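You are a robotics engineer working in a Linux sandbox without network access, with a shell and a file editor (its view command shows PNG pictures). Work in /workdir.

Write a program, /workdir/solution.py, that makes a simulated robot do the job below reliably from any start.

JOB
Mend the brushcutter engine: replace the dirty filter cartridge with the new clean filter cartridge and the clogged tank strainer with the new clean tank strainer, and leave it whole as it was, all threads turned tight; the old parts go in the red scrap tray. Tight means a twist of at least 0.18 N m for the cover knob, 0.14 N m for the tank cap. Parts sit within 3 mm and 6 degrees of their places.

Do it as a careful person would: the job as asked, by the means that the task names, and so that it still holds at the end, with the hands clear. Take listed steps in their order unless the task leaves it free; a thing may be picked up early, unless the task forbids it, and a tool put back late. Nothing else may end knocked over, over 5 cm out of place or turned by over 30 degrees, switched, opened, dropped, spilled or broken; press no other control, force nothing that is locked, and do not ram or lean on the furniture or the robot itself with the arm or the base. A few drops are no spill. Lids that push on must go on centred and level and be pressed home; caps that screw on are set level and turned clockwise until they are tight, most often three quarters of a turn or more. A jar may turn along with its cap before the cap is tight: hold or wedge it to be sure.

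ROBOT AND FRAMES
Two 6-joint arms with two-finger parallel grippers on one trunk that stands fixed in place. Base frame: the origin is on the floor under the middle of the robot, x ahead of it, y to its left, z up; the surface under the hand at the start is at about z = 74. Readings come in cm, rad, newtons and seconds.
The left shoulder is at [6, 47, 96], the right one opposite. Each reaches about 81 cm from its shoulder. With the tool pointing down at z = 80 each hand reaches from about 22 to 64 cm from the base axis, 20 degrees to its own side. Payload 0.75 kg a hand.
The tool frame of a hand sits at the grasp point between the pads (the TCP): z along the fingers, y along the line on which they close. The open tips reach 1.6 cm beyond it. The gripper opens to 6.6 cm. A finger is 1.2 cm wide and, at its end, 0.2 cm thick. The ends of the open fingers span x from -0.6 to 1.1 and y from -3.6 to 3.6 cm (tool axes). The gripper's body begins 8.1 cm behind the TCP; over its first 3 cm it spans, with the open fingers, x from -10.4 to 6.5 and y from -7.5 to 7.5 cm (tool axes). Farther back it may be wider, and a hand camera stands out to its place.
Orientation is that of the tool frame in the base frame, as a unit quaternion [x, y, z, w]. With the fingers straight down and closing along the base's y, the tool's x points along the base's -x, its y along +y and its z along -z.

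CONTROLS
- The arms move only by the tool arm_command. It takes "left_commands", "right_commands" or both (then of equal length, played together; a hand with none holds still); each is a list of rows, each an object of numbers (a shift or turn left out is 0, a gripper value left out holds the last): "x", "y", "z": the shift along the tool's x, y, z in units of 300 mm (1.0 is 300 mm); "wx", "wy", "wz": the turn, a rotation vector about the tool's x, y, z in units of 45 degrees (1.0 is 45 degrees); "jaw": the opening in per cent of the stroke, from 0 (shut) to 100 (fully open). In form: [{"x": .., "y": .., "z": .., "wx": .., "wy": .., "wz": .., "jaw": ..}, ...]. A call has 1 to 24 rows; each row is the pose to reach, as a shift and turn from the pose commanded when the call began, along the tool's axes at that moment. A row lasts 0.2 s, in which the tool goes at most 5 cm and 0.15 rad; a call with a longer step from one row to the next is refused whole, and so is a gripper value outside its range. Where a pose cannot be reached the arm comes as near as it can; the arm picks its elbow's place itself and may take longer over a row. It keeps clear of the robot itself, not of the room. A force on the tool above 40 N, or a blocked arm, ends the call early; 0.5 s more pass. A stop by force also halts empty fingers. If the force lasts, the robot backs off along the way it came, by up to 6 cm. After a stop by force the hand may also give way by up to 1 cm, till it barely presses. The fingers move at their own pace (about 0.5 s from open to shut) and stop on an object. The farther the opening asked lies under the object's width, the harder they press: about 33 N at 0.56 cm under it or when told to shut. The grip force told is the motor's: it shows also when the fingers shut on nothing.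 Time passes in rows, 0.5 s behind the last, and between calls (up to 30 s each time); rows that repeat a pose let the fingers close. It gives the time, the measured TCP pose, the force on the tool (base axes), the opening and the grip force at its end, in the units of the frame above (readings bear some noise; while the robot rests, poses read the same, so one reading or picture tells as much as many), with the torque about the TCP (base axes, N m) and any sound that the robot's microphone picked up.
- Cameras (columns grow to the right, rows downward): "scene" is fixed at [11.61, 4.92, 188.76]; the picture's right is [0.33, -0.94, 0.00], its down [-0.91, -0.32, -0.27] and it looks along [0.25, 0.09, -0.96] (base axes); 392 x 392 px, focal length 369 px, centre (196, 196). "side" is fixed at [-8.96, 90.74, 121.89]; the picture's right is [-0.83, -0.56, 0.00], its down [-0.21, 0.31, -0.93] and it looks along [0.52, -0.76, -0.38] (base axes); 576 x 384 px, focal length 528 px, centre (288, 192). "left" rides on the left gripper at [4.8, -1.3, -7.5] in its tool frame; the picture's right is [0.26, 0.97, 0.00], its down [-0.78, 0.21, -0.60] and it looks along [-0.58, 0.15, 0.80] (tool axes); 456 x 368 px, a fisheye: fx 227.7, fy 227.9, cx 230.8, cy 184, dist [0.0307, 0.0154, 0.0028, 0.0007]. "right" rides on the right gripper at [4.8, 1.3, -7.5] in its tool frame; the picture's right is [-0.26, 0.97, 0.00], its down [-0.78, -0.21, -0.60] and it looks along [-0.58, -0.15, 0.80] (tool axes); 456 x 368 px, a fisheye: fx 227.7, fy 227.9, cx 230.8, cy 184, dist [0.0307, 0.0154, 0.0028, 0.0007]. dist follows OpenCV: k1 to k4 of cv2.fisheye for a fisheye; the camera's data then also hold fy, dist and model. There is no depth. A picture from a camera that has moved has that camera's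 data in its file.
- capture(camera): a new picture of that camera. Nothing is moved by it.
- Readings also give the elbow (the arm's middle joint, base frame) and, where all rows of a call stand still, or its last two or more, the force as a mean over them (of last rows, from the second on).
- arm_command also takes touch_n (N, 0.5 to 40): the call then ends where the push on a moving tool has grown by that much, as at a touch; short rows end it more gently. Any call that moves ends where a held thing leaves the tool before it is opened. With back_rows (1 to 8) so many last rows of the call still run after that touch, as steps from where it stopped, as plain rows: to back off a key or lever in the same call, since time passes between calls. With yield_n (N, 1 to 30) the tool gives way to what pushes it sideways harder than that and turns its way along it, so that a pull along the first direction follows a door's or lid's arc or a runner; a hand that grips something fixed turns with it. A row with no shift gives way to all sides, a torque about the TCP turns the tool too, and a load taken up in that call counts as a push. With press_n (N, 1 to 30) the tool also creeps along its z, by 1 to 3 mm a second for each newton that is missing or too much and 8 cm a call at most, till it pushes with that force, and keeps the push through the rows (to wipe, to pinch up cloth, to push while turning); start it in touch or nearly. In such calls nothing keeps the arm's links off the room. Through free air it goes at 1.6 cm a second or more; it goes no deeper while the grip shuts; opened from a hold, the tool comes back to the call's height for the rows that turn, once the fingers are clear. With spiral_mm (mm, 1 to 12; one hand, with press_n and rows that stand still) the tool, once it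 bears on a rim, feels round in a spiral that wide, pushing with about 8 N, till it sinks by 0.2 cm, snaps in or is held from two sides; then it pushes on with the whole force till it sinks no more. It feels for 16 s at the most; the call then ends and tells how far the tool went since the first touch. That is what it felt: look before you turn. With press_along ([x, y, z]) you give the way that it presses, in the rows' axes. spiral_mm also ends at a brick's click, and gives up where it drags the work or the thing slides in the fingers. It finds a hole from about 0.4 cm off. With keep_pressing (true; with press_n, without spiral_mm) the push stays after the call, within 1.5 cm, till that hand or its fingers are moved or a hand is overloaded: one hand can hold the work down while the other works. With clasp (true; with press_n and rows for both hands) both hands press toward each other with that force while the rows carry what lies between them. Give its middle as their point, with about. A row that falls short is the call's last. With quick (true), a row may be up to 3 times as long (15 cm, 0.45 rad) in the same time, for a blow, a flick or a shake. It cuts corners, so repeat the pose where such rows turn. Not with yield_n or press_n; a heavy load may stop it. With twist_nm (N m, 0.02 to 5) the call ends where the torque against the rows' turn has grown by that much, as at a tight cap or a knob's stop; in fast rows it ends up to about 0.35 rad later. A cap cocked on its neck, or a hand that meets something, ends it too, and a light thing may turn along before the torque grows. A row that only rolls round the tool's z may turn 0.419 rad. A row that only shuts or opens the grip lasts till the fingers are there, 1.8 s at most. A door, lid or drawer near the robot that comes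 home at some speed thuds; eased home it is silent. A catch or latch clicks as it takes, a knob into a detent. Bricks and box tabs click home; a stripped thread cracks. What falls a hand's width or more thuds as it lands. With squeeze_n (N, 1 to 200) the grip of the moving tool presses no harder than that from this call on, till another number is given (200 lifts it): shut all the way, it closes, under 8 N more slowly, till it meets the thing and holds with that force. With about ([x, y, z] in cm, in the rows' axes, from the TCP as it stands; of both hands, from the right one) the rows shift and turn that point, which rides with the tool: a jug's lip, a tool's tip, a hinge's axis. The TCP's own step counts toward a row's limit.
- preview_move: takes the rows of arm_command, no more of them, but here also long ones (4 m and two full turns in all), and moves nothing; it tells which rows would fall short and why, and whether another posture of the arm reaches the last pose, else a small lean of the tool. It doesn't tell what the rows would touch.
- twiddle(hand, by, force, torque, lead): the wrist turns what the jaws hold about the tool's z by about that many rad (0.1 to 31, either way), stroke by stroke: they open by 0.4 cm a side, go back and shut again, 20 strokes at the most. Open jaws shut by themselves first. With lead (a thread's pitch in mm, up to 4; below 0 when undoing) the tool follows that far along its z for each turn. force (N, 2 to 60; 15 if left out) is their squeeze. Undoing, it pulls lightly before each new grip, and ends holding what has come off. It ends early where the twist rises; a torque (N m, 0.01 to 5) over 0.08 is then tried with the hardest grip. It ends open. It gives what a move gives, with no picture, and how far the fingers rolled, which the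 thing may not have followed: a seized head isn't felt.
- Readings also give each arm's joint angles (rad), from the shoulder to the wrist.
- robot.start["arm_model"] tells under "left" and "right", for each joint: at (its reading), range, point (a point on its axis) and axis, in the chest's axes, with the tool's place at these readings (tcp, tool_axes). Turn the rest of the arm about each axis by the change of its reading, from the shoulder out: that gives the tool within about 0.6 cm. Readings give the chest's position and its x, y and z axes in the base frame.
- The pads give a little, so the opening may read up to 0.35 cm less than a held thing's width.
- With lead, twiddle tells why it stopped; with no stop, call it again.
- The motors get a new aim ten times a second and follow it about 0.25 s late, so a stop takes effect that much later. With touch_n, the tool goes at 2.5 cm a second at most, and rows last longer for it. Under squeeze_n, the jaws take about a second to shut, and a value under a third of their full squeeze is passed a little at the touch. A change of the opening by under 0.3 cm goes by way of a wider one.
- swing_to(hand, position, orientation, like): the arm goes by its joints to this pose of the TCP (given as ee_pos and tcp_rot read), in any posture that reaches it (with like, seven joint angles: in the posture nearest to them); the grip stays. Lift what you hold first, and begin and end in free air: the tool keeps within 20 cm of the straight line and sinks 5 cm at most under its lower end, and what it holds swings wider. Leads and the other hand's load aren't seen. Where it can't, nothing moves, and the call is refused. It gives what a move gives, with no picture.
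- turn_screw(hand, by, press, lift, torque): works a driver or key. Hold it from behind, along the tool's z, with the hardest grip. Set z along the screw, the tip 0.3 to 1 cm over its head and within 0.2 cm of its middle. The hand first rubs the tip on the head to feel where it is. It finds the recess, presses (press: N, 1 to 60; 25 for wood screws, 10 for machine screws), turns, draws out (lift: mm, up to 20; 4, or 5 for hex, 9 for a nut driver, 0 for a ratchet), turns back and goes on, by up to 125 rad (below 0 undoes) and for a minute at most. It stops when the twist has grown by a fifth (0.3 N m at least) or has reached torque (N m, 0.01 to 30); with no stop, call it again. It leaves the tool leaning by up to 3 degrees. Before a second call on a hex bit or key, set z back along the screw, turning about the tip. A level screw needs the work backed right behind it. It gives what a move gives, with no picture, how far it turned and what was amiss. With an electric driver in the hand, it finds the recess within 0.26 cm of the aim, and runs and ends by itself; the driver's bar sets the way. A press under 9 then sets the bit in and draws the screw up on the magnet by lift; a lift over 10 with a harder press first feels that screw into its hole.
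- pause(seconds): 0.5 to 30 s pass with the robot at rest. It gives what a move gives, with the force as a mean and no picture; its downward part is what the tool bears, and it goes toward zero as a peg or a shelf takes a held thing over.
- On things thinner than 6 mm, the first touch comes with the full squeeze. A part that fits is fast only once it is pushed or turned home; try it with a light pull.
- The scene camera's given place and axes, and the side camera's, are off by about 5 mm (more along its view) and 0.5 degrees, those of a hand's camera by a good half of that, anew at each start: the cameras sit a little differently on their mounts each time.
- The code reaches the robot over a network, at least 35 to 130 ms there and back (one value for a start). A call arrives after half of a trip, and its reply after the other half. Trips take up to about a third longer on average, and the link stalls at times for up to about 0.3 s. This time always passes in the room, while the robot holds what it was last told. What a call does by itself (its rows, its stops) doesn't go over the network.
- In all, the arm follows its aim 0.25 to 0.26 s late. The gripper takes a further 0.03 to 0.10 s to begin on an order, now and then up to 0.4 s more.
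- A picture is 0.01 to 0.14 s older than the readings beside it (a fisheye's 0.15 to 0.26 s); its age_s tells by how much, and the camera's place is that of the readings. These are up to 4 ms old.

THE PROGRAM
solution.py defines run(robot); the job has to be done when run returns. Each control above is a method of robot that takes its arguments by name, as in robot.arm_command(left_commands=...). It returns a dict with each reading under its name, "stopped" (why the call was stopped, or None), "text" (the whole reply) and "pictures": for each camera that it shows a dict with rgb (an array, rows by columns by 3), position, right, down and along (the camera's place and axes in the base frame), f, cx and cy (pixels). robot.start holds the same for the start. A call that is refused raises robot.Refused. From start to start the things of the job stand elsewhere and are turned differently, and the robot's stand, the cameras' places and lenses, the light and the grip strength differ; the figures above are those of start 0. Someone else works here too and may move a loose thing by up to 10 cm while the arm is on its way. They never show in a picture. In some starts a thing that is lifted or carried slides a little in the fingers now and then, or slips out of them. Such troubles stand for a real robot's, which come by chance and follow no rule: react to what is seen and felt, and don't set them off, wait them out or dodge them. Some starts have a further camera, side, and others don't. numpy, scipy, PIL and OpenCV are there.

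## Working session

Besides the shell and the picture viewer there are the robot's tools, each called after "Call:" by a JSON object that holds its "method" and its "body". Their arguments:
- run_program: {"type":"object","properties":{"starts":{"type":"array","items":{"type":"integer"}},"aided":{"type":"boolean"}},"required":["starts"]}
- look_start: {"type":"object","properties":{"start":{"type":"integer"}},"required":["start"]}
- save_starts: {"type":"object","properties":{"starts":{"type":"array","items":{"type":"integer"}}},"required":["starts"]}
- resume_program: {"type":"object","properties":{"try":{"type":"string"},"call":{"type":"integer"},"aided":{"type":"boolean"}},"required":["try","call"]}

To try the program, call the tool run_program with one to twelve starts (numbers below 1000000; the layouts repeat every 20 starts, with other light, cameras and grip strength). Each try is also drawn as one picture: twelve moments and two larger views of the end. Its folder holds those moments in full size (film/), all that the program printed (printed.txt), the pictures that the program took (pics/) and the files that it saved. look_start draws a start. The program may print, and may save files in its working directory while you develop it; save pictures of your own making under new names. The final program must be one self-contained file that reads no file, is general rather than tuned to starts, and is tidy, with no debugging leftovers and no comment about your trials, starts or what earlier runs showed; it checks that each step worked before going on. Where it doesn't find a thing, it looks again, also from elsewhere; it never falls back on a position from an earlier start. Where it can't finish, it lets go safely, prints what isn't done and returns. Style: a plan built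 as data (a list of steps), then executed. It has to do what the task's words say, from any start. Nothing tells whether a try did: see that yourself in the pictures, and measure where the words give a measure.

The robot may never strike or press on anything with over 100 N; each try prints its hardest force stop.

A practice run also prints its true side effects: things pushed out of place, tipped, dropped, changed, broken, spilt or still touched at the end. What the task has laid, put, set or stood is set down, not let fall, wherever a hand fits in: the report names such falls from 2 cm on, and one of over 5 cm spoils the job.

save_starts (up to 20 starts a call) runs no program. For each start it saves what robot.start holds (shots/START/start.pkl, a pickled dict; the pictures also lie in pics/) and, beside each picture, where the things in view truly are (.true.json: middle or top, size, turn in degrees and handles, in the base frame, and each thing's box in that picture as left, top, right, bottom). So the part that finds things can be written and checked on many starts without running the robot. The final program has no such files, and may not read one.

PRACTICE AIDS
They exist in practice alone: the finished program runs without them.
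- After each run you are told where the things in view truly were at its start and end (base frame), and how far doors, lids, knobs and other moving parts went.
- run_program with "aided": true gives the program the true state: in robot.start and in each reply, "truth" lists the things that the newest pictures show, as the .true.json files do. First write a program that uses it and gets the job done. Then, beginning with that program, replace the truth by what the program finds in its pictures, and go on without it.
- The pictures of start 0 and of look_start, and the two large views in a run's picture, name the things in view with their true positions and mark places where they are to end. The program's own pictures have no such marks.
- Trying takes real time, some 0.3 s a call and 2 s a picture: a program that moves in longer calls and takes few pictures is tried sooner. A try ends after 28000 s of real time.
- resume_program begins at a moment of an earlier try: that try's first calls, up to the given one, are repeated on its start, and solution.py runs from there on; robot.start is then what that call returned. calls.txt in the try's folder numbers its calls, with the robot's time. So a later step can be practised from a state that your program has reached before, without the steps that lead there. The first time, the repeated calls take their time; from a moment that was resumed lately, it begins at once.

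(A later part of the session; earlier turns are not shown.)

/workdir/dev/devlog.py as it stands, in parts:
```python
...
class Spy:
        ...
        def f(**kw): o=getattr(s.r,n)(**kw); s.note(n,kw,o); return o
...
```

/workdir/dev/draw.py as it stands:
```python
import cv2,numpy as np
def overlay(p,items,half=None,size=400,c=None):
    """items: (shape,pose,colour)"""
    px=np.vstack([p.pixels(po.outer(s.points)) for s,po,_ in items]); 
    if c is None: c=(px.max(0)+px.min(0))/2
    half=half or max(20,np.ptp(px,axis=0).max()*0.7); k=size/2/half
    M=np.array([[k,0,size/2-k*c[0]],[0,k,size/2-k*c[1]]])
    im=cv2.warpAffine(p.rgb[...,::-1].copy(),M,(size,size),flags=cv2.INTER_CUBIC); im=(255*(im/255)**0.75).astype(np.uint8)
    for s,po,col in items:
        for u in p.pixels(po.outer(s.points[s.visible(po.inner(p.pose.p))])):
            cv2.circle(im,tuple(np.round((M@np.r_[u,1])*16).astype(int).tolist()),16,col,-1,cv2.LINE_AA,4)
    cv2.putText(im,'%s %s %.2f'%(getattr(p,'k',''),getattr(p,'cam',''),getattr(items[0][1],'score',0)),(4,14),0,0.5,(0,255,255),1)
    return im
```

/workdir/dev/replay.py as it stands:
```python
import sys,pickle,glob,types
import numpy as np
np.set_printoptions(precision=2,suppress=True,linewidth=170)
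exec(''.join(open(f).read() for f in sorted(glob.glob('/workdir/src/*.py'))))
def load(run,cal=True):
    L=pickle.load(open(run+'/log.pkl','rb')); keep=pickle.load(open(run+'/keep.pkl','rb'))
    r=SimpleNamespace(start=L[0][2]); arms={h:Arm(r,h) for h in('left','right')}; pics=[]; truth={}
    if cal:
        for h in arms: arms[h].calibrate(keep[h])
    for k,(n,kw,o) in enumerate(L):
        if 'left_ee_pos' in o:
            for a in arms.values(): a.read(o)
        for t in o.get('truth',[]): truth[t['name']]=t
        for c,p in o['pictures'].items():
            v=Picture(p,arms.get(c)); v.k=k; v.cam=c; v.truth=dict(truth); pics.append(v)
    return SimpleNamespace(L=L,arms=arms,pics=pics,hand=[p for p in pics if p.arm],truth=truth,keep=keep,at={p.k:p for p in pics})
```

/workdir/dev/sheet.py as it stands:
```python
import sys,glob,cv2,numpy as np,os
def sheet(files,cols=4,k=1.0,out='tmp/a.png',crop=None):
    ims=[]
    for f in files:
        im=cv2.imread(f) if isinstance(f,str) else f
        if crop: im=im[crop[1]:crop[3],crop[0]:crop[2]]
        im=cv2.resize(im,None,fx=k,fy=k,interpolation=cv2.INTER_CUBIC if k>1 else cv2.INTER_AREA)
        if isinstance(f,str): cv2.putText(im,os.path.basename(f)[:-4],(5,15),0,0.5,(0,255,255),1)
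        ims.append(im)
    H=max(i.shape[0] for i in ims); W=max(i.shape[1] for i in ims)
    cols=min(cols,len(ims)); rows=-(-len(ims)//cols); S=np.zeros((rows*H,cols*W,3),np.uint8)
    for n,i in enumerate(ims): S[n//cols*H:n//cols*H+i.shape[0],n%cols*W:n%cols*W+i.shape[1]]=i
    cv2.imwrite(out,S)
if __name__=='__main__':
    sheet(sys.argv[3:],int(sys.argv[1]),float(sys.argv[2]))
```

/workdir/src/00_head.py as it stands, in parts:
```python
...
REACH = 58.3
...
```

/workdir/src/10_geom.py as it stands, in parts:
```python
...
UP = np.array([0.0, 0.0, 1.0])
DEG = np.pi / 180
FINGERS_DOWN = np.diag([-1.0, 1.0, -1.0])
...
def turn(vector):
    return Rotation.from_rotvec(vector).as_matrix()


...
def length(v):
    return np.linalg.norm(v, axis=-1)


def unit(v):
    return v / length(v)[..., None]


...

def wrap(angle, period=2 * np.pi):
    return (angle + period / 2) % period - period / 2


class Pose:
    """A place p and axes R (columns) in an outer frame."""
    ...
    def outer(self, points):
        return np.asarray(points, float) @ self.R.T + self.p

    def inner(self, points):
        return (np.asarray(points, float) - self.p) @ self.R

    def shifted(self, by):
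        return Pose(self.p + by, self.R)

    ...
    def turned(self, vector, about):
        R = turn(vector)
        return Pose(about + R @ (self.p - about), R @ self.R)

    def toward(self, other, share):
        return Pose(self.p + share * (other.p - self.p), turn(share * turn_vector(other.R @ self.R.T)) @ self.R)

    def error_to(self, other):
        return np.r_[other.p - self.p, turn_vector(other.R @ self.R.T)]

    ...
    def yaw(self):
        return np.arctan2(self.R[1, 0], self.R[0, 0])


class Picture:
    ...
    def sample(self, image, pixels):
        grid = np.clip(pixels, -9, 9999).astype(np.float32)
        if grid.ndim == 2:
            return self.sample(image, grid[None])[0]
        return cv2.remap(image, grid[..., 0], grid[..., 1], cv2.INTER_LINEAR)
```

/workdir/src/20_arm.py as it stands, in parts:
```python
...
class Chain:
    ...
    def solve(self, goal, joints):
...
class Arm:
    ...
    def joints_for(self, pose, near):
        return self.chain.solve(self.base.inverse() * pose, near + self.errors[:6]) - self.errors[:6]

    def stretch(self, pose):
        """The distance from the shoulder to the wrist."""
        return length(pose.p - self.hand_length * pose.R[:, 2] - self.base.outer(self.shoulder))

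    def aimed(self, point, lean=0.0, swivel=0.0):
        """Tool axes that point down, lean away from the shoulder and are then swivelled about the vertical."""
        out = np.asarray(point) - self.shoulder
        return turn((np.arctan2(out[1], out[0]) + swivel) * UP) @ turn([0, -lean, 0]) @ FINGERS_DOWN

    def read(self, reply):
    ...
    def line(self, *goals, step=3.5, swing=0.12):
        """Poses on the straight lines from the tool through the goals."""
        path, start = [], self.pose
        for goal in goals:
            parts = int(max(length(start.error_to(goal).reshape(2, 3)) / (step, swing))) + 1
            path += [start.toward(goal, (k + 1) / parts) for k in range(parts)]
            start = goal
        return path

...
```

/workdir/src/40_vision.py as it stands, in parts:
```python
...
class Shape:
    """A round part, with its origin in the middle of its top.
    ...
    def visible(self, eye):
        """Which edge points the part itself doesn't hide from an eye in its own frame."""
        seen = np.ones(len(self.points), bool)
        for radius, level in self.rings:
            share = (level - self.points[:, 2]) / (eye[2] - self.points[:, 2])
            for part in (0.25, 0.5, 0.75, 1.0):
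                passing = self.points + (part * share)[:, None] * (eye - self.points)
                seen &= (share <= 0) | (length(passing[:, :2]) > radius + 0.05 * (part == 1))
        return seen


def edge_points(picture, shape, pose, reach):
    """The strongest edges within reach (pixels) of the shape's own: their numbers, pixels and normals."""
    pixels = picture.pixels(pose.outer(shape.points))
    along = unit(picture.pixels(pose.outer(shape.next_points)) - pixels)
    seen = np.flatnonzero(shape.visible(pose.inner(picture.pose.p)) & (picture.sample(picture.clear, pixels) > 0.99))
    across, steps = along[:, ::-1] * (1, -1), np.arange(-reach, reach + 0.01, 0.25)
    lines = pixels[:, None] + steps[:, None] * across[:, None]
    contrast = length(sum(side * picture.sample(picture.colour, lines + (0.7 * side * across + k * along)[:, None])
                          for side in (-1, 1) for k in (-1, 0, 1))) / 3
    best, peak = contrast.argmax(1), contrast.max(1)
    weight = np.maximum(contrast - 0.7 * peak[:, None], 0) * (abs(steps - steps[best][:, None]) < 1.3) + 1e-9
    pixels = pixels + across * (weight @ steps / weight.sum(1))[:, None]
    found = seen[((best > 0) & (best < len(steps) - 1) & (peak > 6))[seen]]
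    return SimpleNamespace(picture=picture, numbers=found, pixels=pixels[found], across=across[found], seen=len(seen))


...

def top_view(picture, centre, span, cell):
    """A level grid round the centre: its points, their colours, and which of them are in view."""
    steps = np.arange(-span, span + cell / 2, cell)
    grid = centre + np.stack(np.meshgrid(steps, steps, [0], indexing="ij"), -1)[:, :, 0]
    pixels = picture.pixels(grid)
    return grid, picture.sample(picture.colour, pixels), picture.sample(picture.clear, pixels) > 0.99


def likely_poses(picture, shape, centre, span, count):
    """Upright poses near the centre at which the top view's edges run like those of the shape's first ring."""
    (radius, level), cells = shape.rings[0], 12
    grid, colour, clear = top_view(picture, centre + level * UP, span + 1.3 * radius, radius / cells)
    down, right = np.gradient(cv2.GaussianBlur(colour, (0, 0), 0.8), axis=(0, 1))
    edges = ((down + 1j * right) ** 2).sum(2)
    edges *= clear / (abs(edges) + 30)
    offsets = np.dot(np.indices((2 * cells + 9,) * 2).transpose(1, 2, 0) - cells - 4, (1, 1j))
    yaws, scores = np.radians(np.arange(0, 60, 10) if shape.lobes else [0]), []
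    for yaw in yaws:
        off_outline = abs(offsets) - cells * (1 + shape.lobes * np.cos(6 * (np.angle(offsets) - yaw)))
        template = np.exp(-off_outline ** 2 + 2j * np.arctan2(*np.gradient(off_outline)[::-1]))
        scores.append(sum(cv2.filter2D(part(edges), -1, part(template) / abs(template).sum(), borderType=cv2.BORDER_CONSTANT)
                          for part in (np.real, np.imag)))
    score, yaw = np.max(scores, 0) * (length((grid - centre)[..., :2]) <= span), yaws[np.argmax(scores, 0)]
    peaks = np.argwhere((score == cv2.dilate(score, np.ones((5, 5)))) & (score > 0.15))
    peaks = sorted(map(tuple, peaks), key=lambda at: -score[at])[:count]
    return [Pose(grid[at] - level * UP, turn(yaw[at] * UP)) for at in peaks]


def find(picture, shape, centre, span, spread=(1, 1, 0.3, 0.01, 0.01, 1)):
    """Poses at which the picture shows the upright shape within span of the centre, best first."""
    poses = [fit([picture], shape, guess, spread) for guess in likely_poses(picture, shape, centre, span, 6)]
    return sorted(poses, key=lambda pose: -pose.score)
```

View /workdir/tmp/a.png

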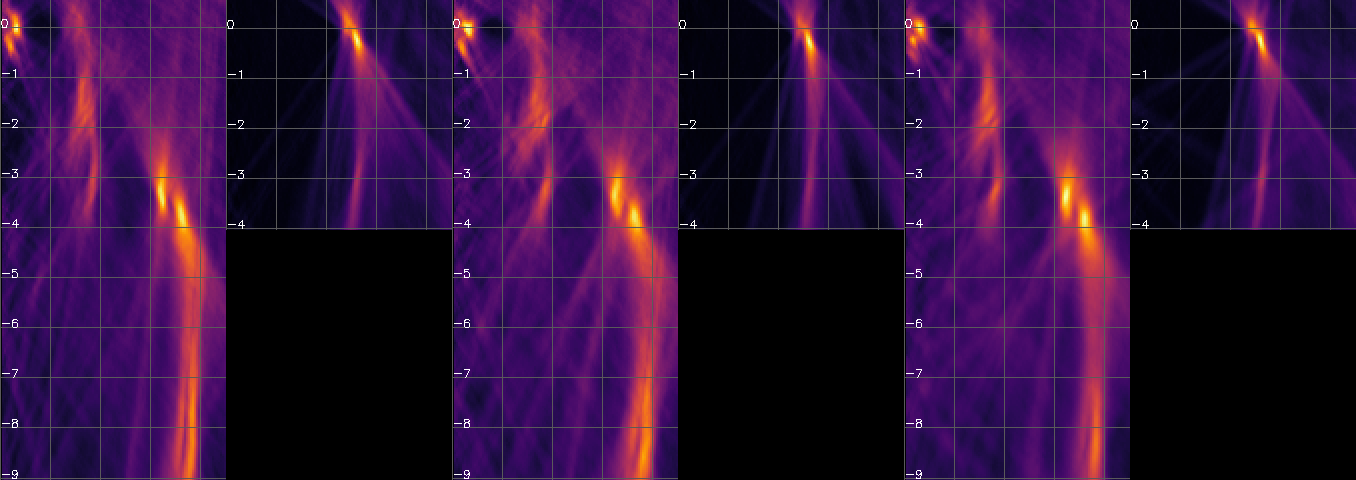

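```bash
cd /workdir && python - <<'E'
s=open('src/40_vision.py').read()
a=s.index('def edge_points('); b=s.index('def top_view(')
s=s[:a]+'''def edge_profiles(picture, shape, pose, steps):
    """The shape's edge points in view, their normals in the picture, and the strength of the edges at steps along these."""
    pixels = picture.pixels(pose.outer(shape.points))
    along = unit(picture.pixels(pose.outer(shape.next_points)) - pixels)[:, None]
    across = along[..., ::-1] * (1, -1)
    lines = pixels[:, None] + steps[:, None] * across
    colours = np.array([[picture.sample(picture.colour, lines + side * across + k * along) for k in (-1, 0, 1)]
                        for side in (-0.7, 0.7)])
    contrast, slant = length((colours[1] - colours[0]).mean(0)), length((colours[:, 2] - colours[:, 0]).mean(0))
    peaks = (contrast == cv2.dilate(contrast, np.ones((1, 5)))) & (contrast > 4 + 1.5 * slant)
    peaks[:, [0, -1]] = False
    seen = shape.visible(pose.inner(picture.pose.p)) & (picture.sample(picture.clear, pixels) > 0.99)
    return shape.points[seen], across[seen, 0], (peaks * np.sqrt(contrast))[seen]


def fit(picture, shape, guess, spread, reaches=(4, 2.5, 1.5, 1)):
    """Fit the shape's edges to the picture; spread: the doubt about the guess in x, y, z and about x, y, z.

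    The pose comes with a score, the share of the edges in view that are there.
    """
    def moved(change):
        return guess.turned(change[3:], guess.p).shifted(change[:3])

    def offsets(change):
        return (picture.pixels(moved(change).outer(points)) * across).sum(1)

    change, prior = np.zeros(6), np.array(spread, float) ** -2
    for reach in reaches:
        steps = np.arange(-2 * reach, 2 * reach + 0.01, 0.25)
        points, across, strength = edge_profiles(picture, shape, moved(change), steps)
        slopes = (np.array([offsets(change + step) for step in 1e-4 * np.eye(6)]) - offsets(change)).T / 1e-4
        apart = np.tile(steps, (len(points), 1))
        for noise in np.geomspace(0.8, 0.4, 6) * reach:
            share = strength * np.exp(-0.5 * (apart / noise) ** 2)
            share /= share.sum(1, keepdims=True) + 2
            step = np.linalg.solve(slopes.T * share.sum(1) @ slopes + np.diag(prior),
                                   slopes.T @ (share * apart).sum(1) - prior * change)
            change, apart = change + step, apart - (slopes @ step)[:, None]
    pose = moved(change)
    pose.score = (strength * (abs(apart) < 0.6)).any(1).sum() / max(len(points), 0.35 * len(shape.points))
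    return pose


'''+s[b:]
s=s.replace('fit([picture], shape','fit(picture, shape')
s=s.replace('''        seen = np.ones(len(self.points), bool)
        for radius, level in self.rings:
            share = (level - self.points[:, 2]) / (eye[2] - self.points[:, 2])
            for part in (0.25, 0.5, 0.75, 1.0):
                passing = self.points + (part * share)[:, None] * (eye - self.points)
                seen &= (share <= 0) | (length(passing[:, :2]) > radius + 0.05 * (part == 1))
        return seen
''','''        seen = np.ones(len(self.points), bool)
        for radius, level in self.rings:
            share = (level - self.points[:, 2]) / (eye[2] - self.points[:, 2])
            x, y, _ = (self.points + share[:, None] * (eye - self.points)).T
            seen &= (share <= 0) | (np.hypot(x, y) > radius * (1 + self.lobes * np.cos(6 * np.arctan2(y, x))))
        return seen
''')
open('src/40_vision.py','w').write(s)
E
cat > tmp/t.py <<'E'
import sys,time; sys.path.insert(0,'dev')
from replay import *
from sheet import sheet
from draw import overlay
S={'cover knob':Shape([(1.46,0),(0.29,0),(1.55,-0.2),(1.55,-1.8)],0.1),'tank cap':Shape([(2.6,-0.25),(2.4,0),(2.6,-3)]),'filter cover':Shape([(3.22,-1.6),(3.62,-2.0),(1.82,0),(1.82,-1.5)])}
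ims=[]
for s in (0,3):
  r=load(f'runs/006_start{s}')
  for n,sh in S.items():
    c=np.array(r.truth[n]['centre'],float); c[2]=r.truth[n]['foot_top_z'][1]; print(s,n)
    for p in r.hand:
        if p.sample(p.clear,p.pixels(c[None]))[0]<1 or length(p.pose.p-c)>32: continue
        t=time.time(); f=find(p,sh,c,12)
        if f: print('  ',p.k,p.cam,'d %.0f'%length(p.pose.p-c),f[0].p-c,'%.2f'%f[0].score,[round(q.score,2) for q in f if length(q.p-f[0].p)>0.5][:1],'%.2fs'%(time.time()-t))
        if f and length(p.pose.p-c)<14 and s==0 and len(ims)<30: ims.append(overlay(p,[(sh,f[0],(0,255,0))],size=300))
sheet(ims,4,1)
E
python tmp/t.py | sed 's/np.float64//'
```

```text
0 cover knob
   21 right d 17 [-0.56  0.43  0.02] 0.63 [(0.23)] 0.14s
   23 right d 20 [-0.5   0.33 -0.02] 0.45 [(0.29)] 0.14s
   25 right d 12 [-0.56  0.37 -0.03] 0.72 [(0.29)] 0.14s
   29 right d 22 [-0.62  0.45 -0.04] 0.34 [(0.31)] 0.14s
   68 left d 28 [ 2.83 -8.75 -0.53] 0.35 [(0.32)] 0.14s
   75 left d 11 [-0.42  0.32 -0.01] 0.56 [(0.19)] 0.14s
   83 right d 11 [-0.58  0.35 -0.02] 0.54 [(0.21)] 0.14s
   88 right d 10 [-0.57  0.34 -0.09] 0.62 [(0.24)] 0.14s
   93 right d 10 [-0.47  0.41  0.11] 0.46 [(0.25)] 0.14s
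   103 right d 16 [-0.53  0.39  0.01] 0.67 [(0.27)] 0.14s
   106 right d 16 [-0.52  0.39 -0.02] 0.64 [(0.27)] 0.14s
0 tank cap
   7 left d 29 [ 7.45 -7.75 -0.11] 0.23 [(0.22)] 0.09s
   11 left d 31 [-0.47  0.27  0.06] 0.76 [(0.26)] 0.08s
   15 left d 21 [-0.5   0.28 -0.01] 0.76 [(0.22)] 0.08s
   25 right d 32 [ 4.77  1.51 -0.18] 0.27 [(0.21)] 0.08s
   52 left d 11 [-0.43  0.2  -0.01] 0.79 [(0.3)] 0.08s
   57 left d 11 [-0.41  0.2   0.01] 0.74 [(0.19)] 0.09s
   62 left d 11 [-0.4   0.19 -0.07] 0.79 [(0.23)] 0.09s
   68 left d 10 [-0.44  0.2  -0.14] 0.70 [(0.22)] 0.09s
   88 right d 26 [ 3.18  0.43 -0.33] 0.16 [(0.15)] 0.09s
   93 right d 31 [ 6.34  4.94 -0.15] 0.32 [(0.26)] 0.09s
0 filter cover
   0 right d 25 [-0.57  0.41 -0.13] 0.73 [(0.23)] 0.10s
   9 left d 26 [-0.43  0.15 -0.23] 0.61 [(0.19)] 0.10s
   21 right d 19 [-0.53  0.45 -0.1 ] 0.78 [(0.19)] 0.11s
   23 right d 21 [-0.5   0.42 -0.15] 0.63 [(0.2)] 0.10s
   27 right d 27 [-0.47  0.38 -0.16] 0.73 [(0.31)] 0.10s
   29 right d 23 [-0.56  0.51 -0.16] 0.64 [(0.22)] 0.11s
   68 left d 28 [0.18 5.88 0.16] 0.34 [(0.33)] 0.11s
   75 left d 12 [-0.4   0.31 -0.04] 0.65 [(0.2)] 0.11s
   83 right d 13 [-0.57  0.35 -0.07] 0.72 [(0.14)] 0.10s
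   88 right d 11 [-0.6   0.34 -0.09] 0.72 [(0.19)] 0.11s
   93 right d 11 [-0.46 -0.29  0.49] 0.22 [(0.21)] 0.10s
   103 right d 18 [-0.5   0.41 -0.14] 0.79 [(0.26)] 0.10s
   106 right d 18 [-0.49  0.41 -0.15] 0.80 [(0.2)] 0.10s
3 cover knob
   0 right d 26 [ 0.23  0.02 -0.23] 0.52 [(0.24)] 0.14s
   9 left d 24 [ 0.07 -0.36 -0.16] 0.53 [(0.26)] 0.14s
   21 right d 17 [ 0.12  0.05 -0.05] 0.49 [(0.2)] 0.13s
   23 right d 20 [-0.06  0.04 -0.06] 0.33 [(0.25)] 0.14s
   25 right d 12 [-0.04  0.01  0.04] 0.51 [(0.2)] 0.13s
   27 right d 25 [ 0.24  0.04 -0.19] 0.33 [(0.25)] 0.13s
   75 left d 11 [ 0.09 -0.01 -0.09] 0.57 [(0.21)] 0.13s
   83 right d 11 [0.04 0.05 0.11] 0.51 [(0.2)] 0.13s
   88 right d 10 [-0.03 -0.03 -0.13] 0.53 [(0.17)] 0.13s
   93 right d 10 [ 0.01 -0.05  0.2 ] 0.37 [(0.22)] 0.14s
   103 right d 16 [-0.02 -0.    0.07] 0.57 [(0.21)] 0.14s
   106 right d 16 [-0.03  0.01  0.06] 0.56 [(0.23)] 0.14s
3 tank cap
   7 left d 27 [-0.16 -9.76 -0.15] 0.29 [(0.27)] 0.09s
   11 left d 32 [0.03 0.03 0.03] 0.78 [(0.21)] 0.09s
   15 left d 20 [0.07 0.08 0.06] 0.74 [(0.22)] 0.09s
   25 right d 32 [ 4.78 -1.98  0.23] 0.24 [(0.23)] 0.09s
   45 left d 21 [0.09 0.05 0.05] 0.77 [(0.25)] 0.09s
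   52 left d 12 [0.06 0.09 0.03] 0.85 [(0.21)] 0.09s
   57 left d 11 [0.05 0.07 0.01] 0.74 [(0.2)] 0.09s
   62 left d 11 [0.06 0.07 0.  ] 0.81 [(0.23)] 0.09s
   68 left d 10 [0.17 0.15 0.  ] 0.72 [(0.25)] 0.09s
   88 right d 26 [-0.06  0.22 -0.16] 0.36 [(0.19)] 0.09s
   93 right d 30 [ 5.6  -1.67  0.09] 0.26 [(0.24)] 0.09s
3 filter cover
   0 right d 28 [ 0.06  0.03 -0.  ] 0.57 [(0.21)] 0.11s
   9 left d 24 [ 0.09 -0.26 -0.16] 0.72 [(0.18)] 0.11s
   21 right d 18 [ 0.09  0.04 -0.02] 0.63 [(0.14)] 0.11s
   23 right d 21 [-0.01 -0.01 -0.02] 0.49 [(0.16)] 0.11s
   25 right d 13 [10.62 -0.98 -0.19] 0.11 [(0.11)] 0.11s
   27 right d 26 [ 0.05  0.04 -0.09] 0.57 [(0.2)] 0.11s
   29 right d 23 [-0.05 -0.03  0.11] 0.49 [(0.19)] 0.11s
   75 left d 13 [ 0.11 -0.03 -0.15] 0.67 [(0.17)] 0.11s
   83 right d 13 [-0.39 -0.09  0.43] 0.18 [(0.15)] 0.11s
   88 right d 11 [-0.04 -0.03 -0.16] 0.68 [(0.19)] 0.11s
   93 right d 11 [ 0.32  3.67 -0.33] 0.15 [(0.13)] 0.11s
   103 right d 17 [ 0.01  0.02 -0.07] 0.66 [(0.19)] 0.11s
   106 right d 18 [-0.    0.02 -0.09] 0.65 [(0.16)] 0.12s
```

View /workdir/tmp/a.png

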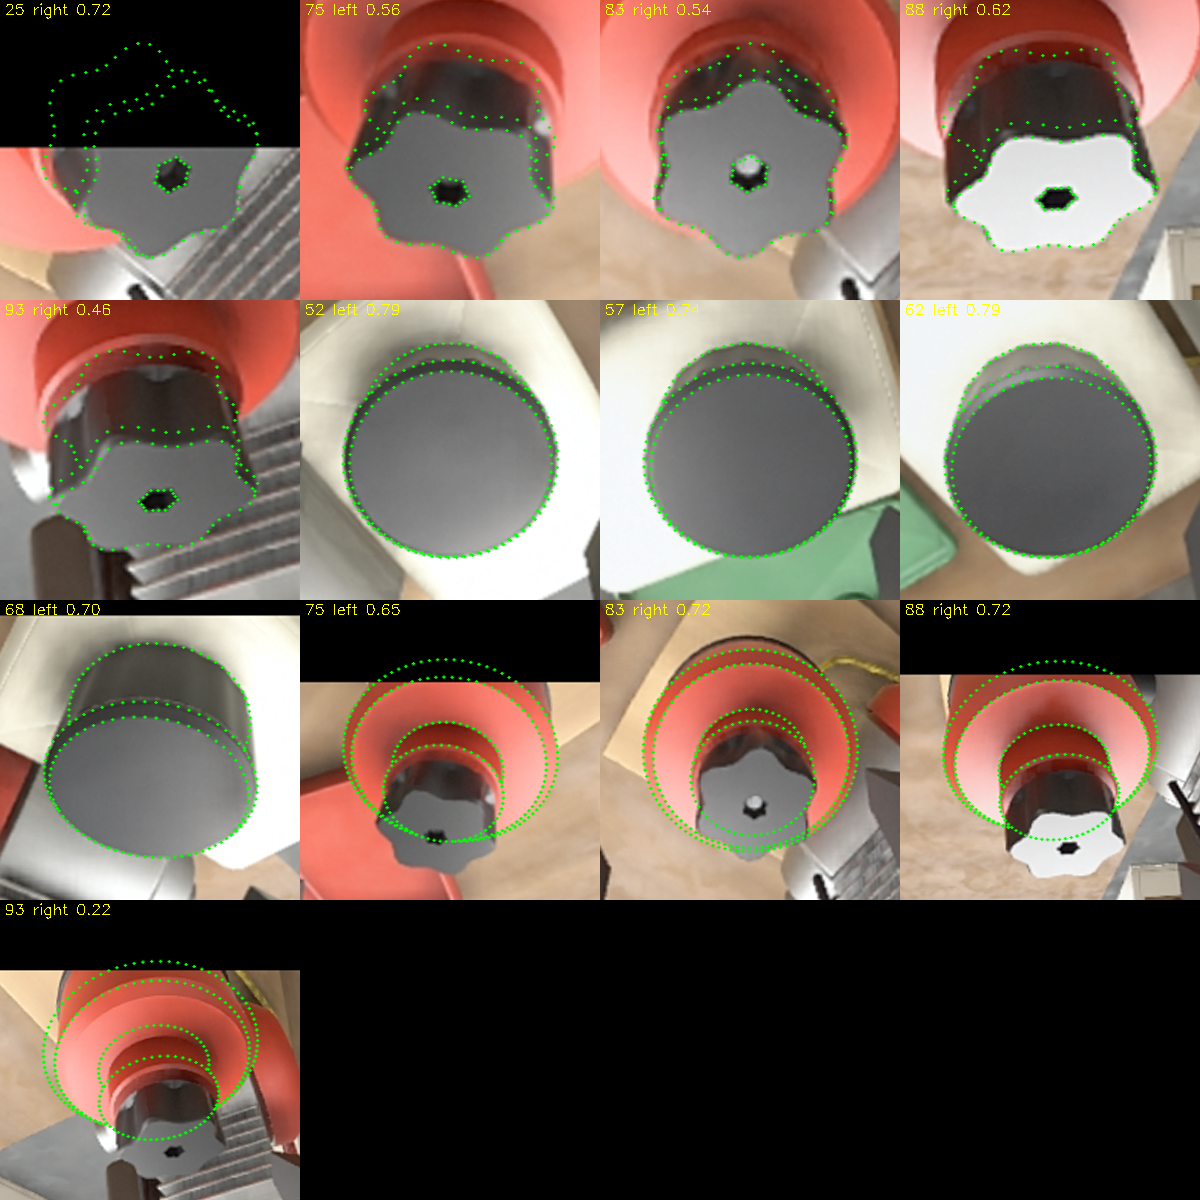

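```bash
cd /workdir && python - <<'E'
s=open('src/40_vision.py').read()
a=s.index('def likely_poses(')
s=s[:a]+'''def likely_poses(picture, shape, guess, span, cells, count):
    """Poses level with the guess and within span of it at which the picture's edges run like the shape's."""
    cell, eye, half = shape.radius / cells, picture.pose.p, 2 * cells
    centre = guess.outer(shape.rings[0, 1] * UP)
    grid, colour, clear = top_view(picture, centre, span + 1.5 * shape.radius, cell)
    down, right = np.gradient(cv2.GaussianBlur(colour, (0, 0), 0.8), axis=(0, 1))
    edges = ((down + 1j * right) ** 2).sum(2)
    edges *= clear / (abs(edges) + 20)
    poses = [guess * Pose(R=turn(yaw * DEG * UP)) for yaw in (range(-30, 30, 10) if shape.lobes else [0])]
    scores = []
    for pose in poses:
        rays = pose.outer([shape.points, shape.next_points])[:, shape.visible(pose.inner(eye))] - eye
        first, second = (eye - centre + rays * (centre - eye)[2] / rays[..., 2:])[..., :2] / cell + half
        template = np.zeros((2 * half + 1,) * 2, complex)
        np.add.at(template, tuple(np.clip(first.round(), 0, 2 * half).astype(int).T), -(unit(second - first) @ (1, 1j)) ** 2)
        scores.append(sum(cv2.filter2D(part(edges), -1, part(template) / len(first), borderType=cv2.BORDER_CONSTANT)
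                          for part in (np.real, np.imag)))
    score, best = np.max(scores, 0) * (length(grid - centre) <= span), np.argmax(scores, 0)
    peaks = np.argwhere((score == cv2.dilate(score, np.ones((5, 5)))) & (score > 0.1))
    return [poses[best[at]].shifted(grid[at] - centre) for at in sorted(map(tuple, peaks), key=lambda at: -score[at])[:count]]


def find(picture, shape, guess, span, spread=(1, 1, 0.3, 0.003, 0.003, 1)):
    """Poses within span of the guess at which the picture shows the shape, best first."""
    poses = [fit(picture, shape, close, spread) for rough in likely_poses(picture, shape, guess, span, 12, 5)
             for close in likely_poses(picture, shape, rough, 0.8, 24, 2)]
    return sorted(poses, key=lambda pose: -pose.score)


'''
open('src/40_vision.py','w').write(s)
t=open('tmp/t.py').read().replace('find(p,sh,c,12)','find(p,sh,Pose(c+(5,-5,0)),12)').replace(',(1.55,-1.8)]',']').replace('(3.22,-1.6),(3.62,-2.0)','(3.22,-1.65),(3.62,-2.05)').replace('for s in (0,3)','for s in (3,)')
open('tmp/t.py','w').write(t)
E
python tmp/t.py 2>&1| sed 's/np.float64//' | head -42
cat > tmp/u.py <<'E'
import sys,time; sys.path.insert(0,'dev')
from replay import *
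from sheet import sheet
CAP=Shape([(2.6,-0.25),(2.4,0),(2.6,-3)]); COV=Shape([(3.22,-1.65),(3.62,-2.05),(1.82,0),(1.82,-1.5)])
B=[(-15.5,15.5,-8.5,8.5,74.8),(-14.8,-6,-6.5,6,82),(-4,4,-4,4,89.5),(-1,1,-1,1,92.3),(-3,4,4,7.5,88),(-5,5,-8,-4,85),(5,14,-4,4,83.5)]
ims=[]
for s in (0,4,9):
  r=load(f'runs/006_start{s}')
  def loc(n,sh):
    c=np.array(r.truth[n]['centre'],float); c[2]=r.truth[n]['foot_top_z'][1]
    F=[f[0] for p in r.hand for f in [find(p,sh,Pose(c),2)] if f and f[0].score>0.55]; return np.median([f.p for f in F],0)
  cap,cov=loc('tank cap',CAP),loc('filter cover',COV); d=cov-cap; print(cap,cov,length(d[:2]),np.arctan2(d[1],d[0])/DEG-r.truth['brushcutter engine']['yaw'])
  R=turn((np.arctan2(d[1],d[0])-np.arctan2(1.5,20.5))*UP); E=Pose((cov-R@(10,0,0))*(1,1,0),R)
  ps=sorted([p for p in r.hand if p.sample(p.clear,p.pixels(E.outer([[0,0,88]])))[0]>0.9],key=lambda p:length(p.pose.p-E.outer([0,0,88])))[:4]
  for p in ps:
    im=cv2.resize(p.rgb[...,::-1],None,fx=2,fy=2)
    for x0,x1,y0,y1,z in B:
        q=np.array([(x0,y0,z),(x1,y0,z),(x1,y1,z),(x0,y1,z),(x0,y0,z)]); q=np.vstack([np.linspace(a,b,10) for a,b in zip(q,q[1:])])
        cv2.polylines(im,[(p.pixels(E.outer(q))*2+0.5).round().astype(np.int32)],False,(0,255,0),1,cv2.LINE_AA)
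    c=p.pixels(E.outer([0,0,86]))*2; ims.append(cv2.getRectSubPix(im,(440,440),tuple(c.tolist())))
sheet(ims,4,0.9)
E
python tmp/u.py
```

```text
3 cover knob
   0 right d 26 [ 0.2   0.02 -0.21] 0.54 [(0.25)] 0.34s
   9 left d 24 [ 0.08 -0.39 -0.18] 0.65 [(0.28)] 0.24s
   21 right d 17 [ 0.11  0.05 -0.05] 0.56 [(0.2)] 0.30s
   23 right d 20 [-0.05 -0.03  0.02] 0.30 [(0.24)] 0.28s
   25 right d 12 [-0.04 -0.    0.05] 0.51 [(0.2)] 0.28s
   27 right d 25 [ 0.24  0.04 -0.21] 0.37 [(0.28)] 0.26s
   75 left d 11 [ 0.1  -0.01 -0.1 ] 0.63 [(0.22)] 0.24s
   83 right d 11 [0.04 0.05 0.11] 0.60 [(0.21)] 0.26s
   88 right d 10 [-0.03 -0.03 -0.13] 0.63 [(0.19)] 0.27s
   93 right d 10 [ 0.01 -0.06  0.21] 0.46 [(0.27)] 0.25s
   103 right d 16 [-0.02  0.    0.07] 0.66 [(0.23)] 0.30s
   106 right d 16 [-0.03  0.01  0.03] 0.64 [(0.26)] 0.24s
3 tank cap
   7 left d 27 [ 6.75 -9.1  -0.18] 0.27 [(0.2)] 0.13s
   11 left d 32 [0.04 0.03 0.02] 0.79 [(0.28)] 0.11s
   15 left d 20 [0.07 0.08 0.05] 0.75 [(0.24)] 0.12s
   25 right d 32 [ 4.75 -2.07  0.29] 0.27 [(0.2)] 0.12s
   45 left d 21 [0.09 0.04 0.04] 0.76 [(0.21)] 0.09s
   52 left d 12 [0.06 0.09 0.02] 0.85 [(0.21)] 0.12s
   57 left d 11 [0.06 0.07 0.01] 0.75 [(0.19)] 0.12s
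   62 left d 11 [ 0.05  0.07 -0.  ] 0.78 [(0.23)] 0.12s
   68 left d 10 [ 0.18  0.15 -0.01] 0.71 [(0.25)] 0.13s
   88 right d 26 [ 5.66 -3.85 -0.46] 0.19 [(0.14)] 0.13s
   93 right d 30 [  2.08 -16.26   0.2 ] 0.26 [(0.26)] 0.19s
3 filter cover
   0 right d 28 [0.06 0.03 0.06] 0.58 [(0.2)] 0.14s
   9 left d 24 [ 0.08 -0.16 -0.04] 0.68 [(0.17)] 0.17s
   21 right d 18 [0.1  0.04 0.04] 0.59 [(0.26)] 0.18s
   23 right d 21 [-0.03 -0.02  0.07] 0.52 [(0.2)] 0.19s
   25 right d 13 [14.54  0.24 -0.13] 0.18 [(0.16)] 0.18s
   27 right d 26 [ 0.04  0.04 -0.03] 0.58 [(0.17)] 0.17s
   29 right d 23 [-0.06  0.01  0.09] 0.50 [(0.14)] 0.13s
   75 left d 13 [ 0.11 -0.02 -0.08] 0.62 [(0.18)] 0.12s
   83 right d 13 [0.05 0.06 0.16] 0.55 [(0.27)] 0.15s
   88 right d 11 [-0.05 -0.03 -0.08] 0.64 [(0.17)] 0.12s
   93 right d 11 [10.82  4.51  0.07] 0.17 [(0.16)] 0.15s
   103 right d 17 [0.01 0.02 0.03] 0.63 [(0.12)] 0.14s
   106 right d 18 [-0.01  0.02  0.03] 0.62 [(0.12)] 0.13s
Traceback (most recent call last):
  File "/workdir/tmp/t.py", line 16, in <module>
    sheet(ims,4,1)
[34.53 18.25 85.54] [37.61 -2.01 89.54] 20.488601933913667 4.639844786737655
[47.55 21.89 85.53] [45.15  1.5  89.58] 20.52321001996139 4.304772261170228
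[45.58 16.18 85.51] [49.82 -3.87 89.68] 20.496000863867447 3.940030792050436
```

View /workdir/tmp/a.png

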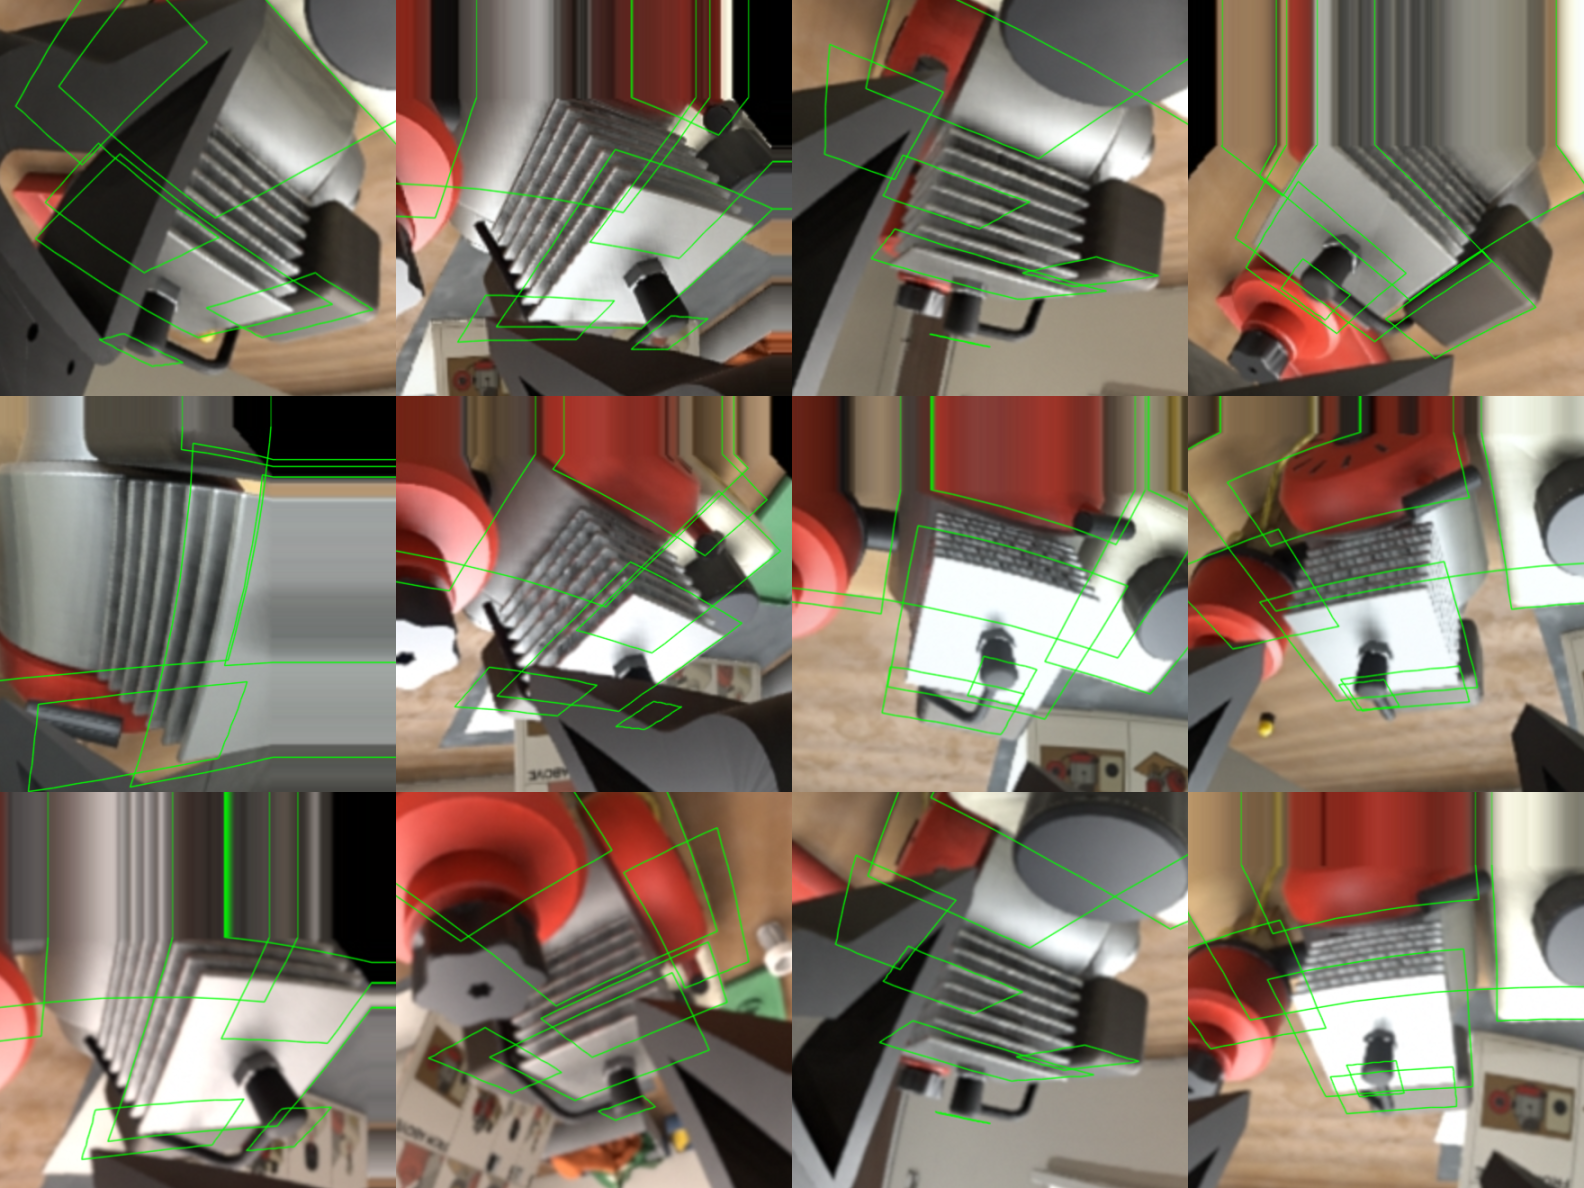

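```bash
cd /workdir && python - <<'E'
s=open('src/20_arm.py').read()
s=s.replace('''        out = np.asarray(point) - self.shoulder
        return turn((np.arctan2(out[1], out[0]) + swivel) * UP) @ turn([0, -lean, 0]) @ FINGERS_DOWN
''','''        return turn((bearing(point - self.shoulder) + swivel) * UP) @ turn([0, -lean, 0]) @ FINGERS_DOWN

    def swivel(self, pose):
        return wrap(bearing(pose.R[:, 1]) - np.pi / 2 - bearing(pose.p - self.shoulder))

    def reaches(self, pose):
        """Whether the arm can take the pose well inside its reach and its joints' ranges."""
        if self.stretch(pose) > REACH:
            return False
        joints = self.joints_for(pose, self.chain.typical(pose.p, self.swivel(pose)))
        return bool((abs(joints - self.chain.range.mean(1)) < np.ptp(self.chain.range, axis=1) / 2 - 0.08).all())
''')
s=s.replace('''            parts = int(max(length(start.error_to(goal).reshape(2, 3)) / (step, swing))) + 1
            path += [start.toward(goal, (k + 1) / parts) for k in range(parts)]
            start = goal
''','''            spin = UP * np.diff([bearing(pose.p - self.shoulder) + self.swivel(pose) for pose in (start, goal)])
            unspun = goal.turned(-spin, goal.p)
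            shift, tip = length(start.error_to(unspun).reshape(2, 3))
            parts = int(max(shift / step, np.hypot(tip, spin[2]) / swing)) + 1
            for share in np.arange(1, parts + 1) / parts:
                pose = start.toward(unspun, share)
                path.append(pose.turned(share * spin, pose.p))
            start = goal
''')
open('src/20_arm.py','w').write(s)
g=open('src/10_geom.py').read()
g=g.replace('''def wrap(''','''def bearing(v):
    return np.arctan2(v[1], v[0])


def wrap(''').replace("return np.arctan2(self.R[1, 0], self.R[0, 0])","return bearing(self.R[:, 0])")
open('src/10_geom.py','w').write(g)
E
cat > tmp/t.py <<'E'
import sys,time; sys.path.insert(0,'dev')
from replay import *
r=load('runs/006_start0')
for h,a in r.arms.items():
    print(a.chain.range, a.chain.at, a.chain.axes)
    for p in [(40,10*(1 if h=='left' else -1),90),(25,45*(1 if h=='left' else -1),78),(55,30*(1 if h=='left' else -1),78)]:
        p=np.array(p,float)
        for l,s in((0,0),(0,60),(30,0),(30,60),(30,120)):
            q=a.joints_for(Pose(p,a.aimed(p,l*DEG,s*DEG)),a.chain.at); print(h,p,l,s,q,round(bearing(p-a.shoulder),2))
E
python tmp/t.py; grep -h '"name"' shots/*/pics/000_scene.true.json | python -c "
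import sys,re,collections
print(collections.Counter(re.findall(r'\"name\": \"([^\"]*)\"',sys.stdin.read())))"
```

```text
[[-3.05  3.05]
 [-1.82  1.22]
 [ 0.03  3.11]
 [-3.05  3.05]
 [-1.83  2.2 ]
 [-3.05  3.05]] [ 0.86 -0.03  1.37  0.    1.82  0.85] [[ 0.    0.   -1.  ]
 [ 0.76  0.66  0.  ]
 [ 0.76  0.66  0.  ]
 [-0.64  0.74 -0.23]
 [ 0.76  0.65 -0.  ]
 [ 0.01 -0.01  1.  ]]
left [40. 10. 90.] 0 0 [ 0.82  0.58  1.25  0.02  1.28 -0.  ] -0.83
left [40. 10. 90.] 0 60 [0.82 0.58 1.25 0.02 1.28 1.04] -0.83
left [40. 10. 90.] 30 0 [ 0.83  0.3   1.81  0.02  0.48 -0.01] -0.83
left [40. 10. 90.] 30 60 [ 1.01  0.47  1.53 -0.56  1.    1.51] -0.83
left [40. 10. 90.] 30 120 [ 0.98  0.84  0.87 -0.39  1.74  2.23] -0.83
left [25. 45. 78.] 0 0 [ 0.11  0.05  2.69  0.03  0.38 -0.01] -0.1
left [25. 45. 78.] 0 60 [0.11 0.05 2.69 0.03 0.38 1.03] -0.1
left [25. 45. 78.] 30 0 [ 0.12  0.07  3.04  0.02 -0.51  0.01] -0.1
left [25. 45. 78.] 30 60 [ 0.66  0.14  2.78 -1.16  0.53  2.72] -0.1
left [25. 45. 78.] 30 120 [ 0.45  0.28  2.47 -0.42  0.83  2.8 ] -0.1
left [55. 30. 78.] 0 0 [ 0.33  0.8   1.28  0.02  1.04 -0.  ] -0.33
left [55. 30. 78.] 0 60 [0.33 0.8  1.28 0.02 1.04 1.04] -0.33
left [55. 30. 78.] 30 0 [ 0.33  0.59  1.81  0.03  0.19 -0.01] -0.33
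left [55. 30. 78.] 30 60 [ 0.52  0.73  1.52 -0.67  0.8   1.68] -0.33
left [55. 30. 78.] 30 120 [ 0.48  1.07  0.83 -0.38  1.56  2.3 ] -0.33
[[-3.05  3.05]
 [-1.82  1.22]
 [ 0.03  3.11]
 [-3.05  3.05]
 [-1.83  2.2 ]
 [-3.05  3.05]] [ 0.94  0.46  0.99 -0.    1.71  0.94] [[ 0.    0.    1.  ]
 [-0.81  0.59  0.  ]
 [-0.81  0.59  0.  ]
 [ 0.58  0.8   0.12]
 [-0.81  0.59 -0.  ]
 [-0.01 -0.01 -1.  ]]
right [ 40. -10.  90.] 0 0 [ 0.84  0.59  1.26 -0.06  1.27 -0.  ] 0.83
right [ 40. -10.  90.] 0 60 [ 0.85  0.59  1.26 -0.06  1.27 -1.05] 0.83
right [ 40. -10.  90.] 30 0 [ 0.85  0.32  1.81 -0.07  0.47  0.01] 0.83
right [ 40. -10.  90.] 30 60 [ 0.66  0.48  1.54  0.53  0.99 -1.53] 0.83
right [ 40. -10.  90.] 30 120 [ 0.69  0.85  0.88  0.35  1.72 -2.25] 0.83
right [ 25. -45.  78.] 0 0 [ 0.13  0.08  2.69 -0.06  0.35  0.01] 0.1
right [ 25. -45.  78.] 0 60 [ 0.13  0.08  2.69 -0.06  0.35 -1.03] 0.1
right [ 25. -45.  78.] 30 0 [ 0.13  0.15  3.03 -3.16  0.54  3.13] 0.1
right [ 25. -45.  78.] 30 60 [-0.43  0.18  2.78  1.22  0.53 -2.82] 0.1
right [ 25. -45.  78.] 30 120 [-0.22  0.31  2.46  0.41  0.81 -2.83] 0.1
right [ 55. -30.  78.] 0 0 [ 0.35  0.81  1.28 -0.05  1.03 -0.  ] 0.33
right [ 55. -30.  78.] 0 60 [ 0.35  0.81  1.28 -0.05  1.03 -1.05] 0.33
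right [ 55. -30.  78.] 30 0 [ 0.35  0.61  1.81 -0.08  0.18  0.03] 0.33
right [ 55. -30.  78.] 30 60 [ 0.17  0.74  1.52  0.65  0.79 -1.71] 0.33
right [ 55. -30.  78.] 30 120 [ 0.2   1.08  0.83  0.35  1.55 -2.32] 0.33
Counter({'brushcutter engine': 20, 'clean filter cartridge': 20, 'clean tank strainer': 20, 'filter cover': 20, 'cover knob': 20, 'tank cap': 20, 'engine scrap': 20, 'service parts tray': 17, 'red scrap tray': 15, 'engine service leaflet': 2})
```

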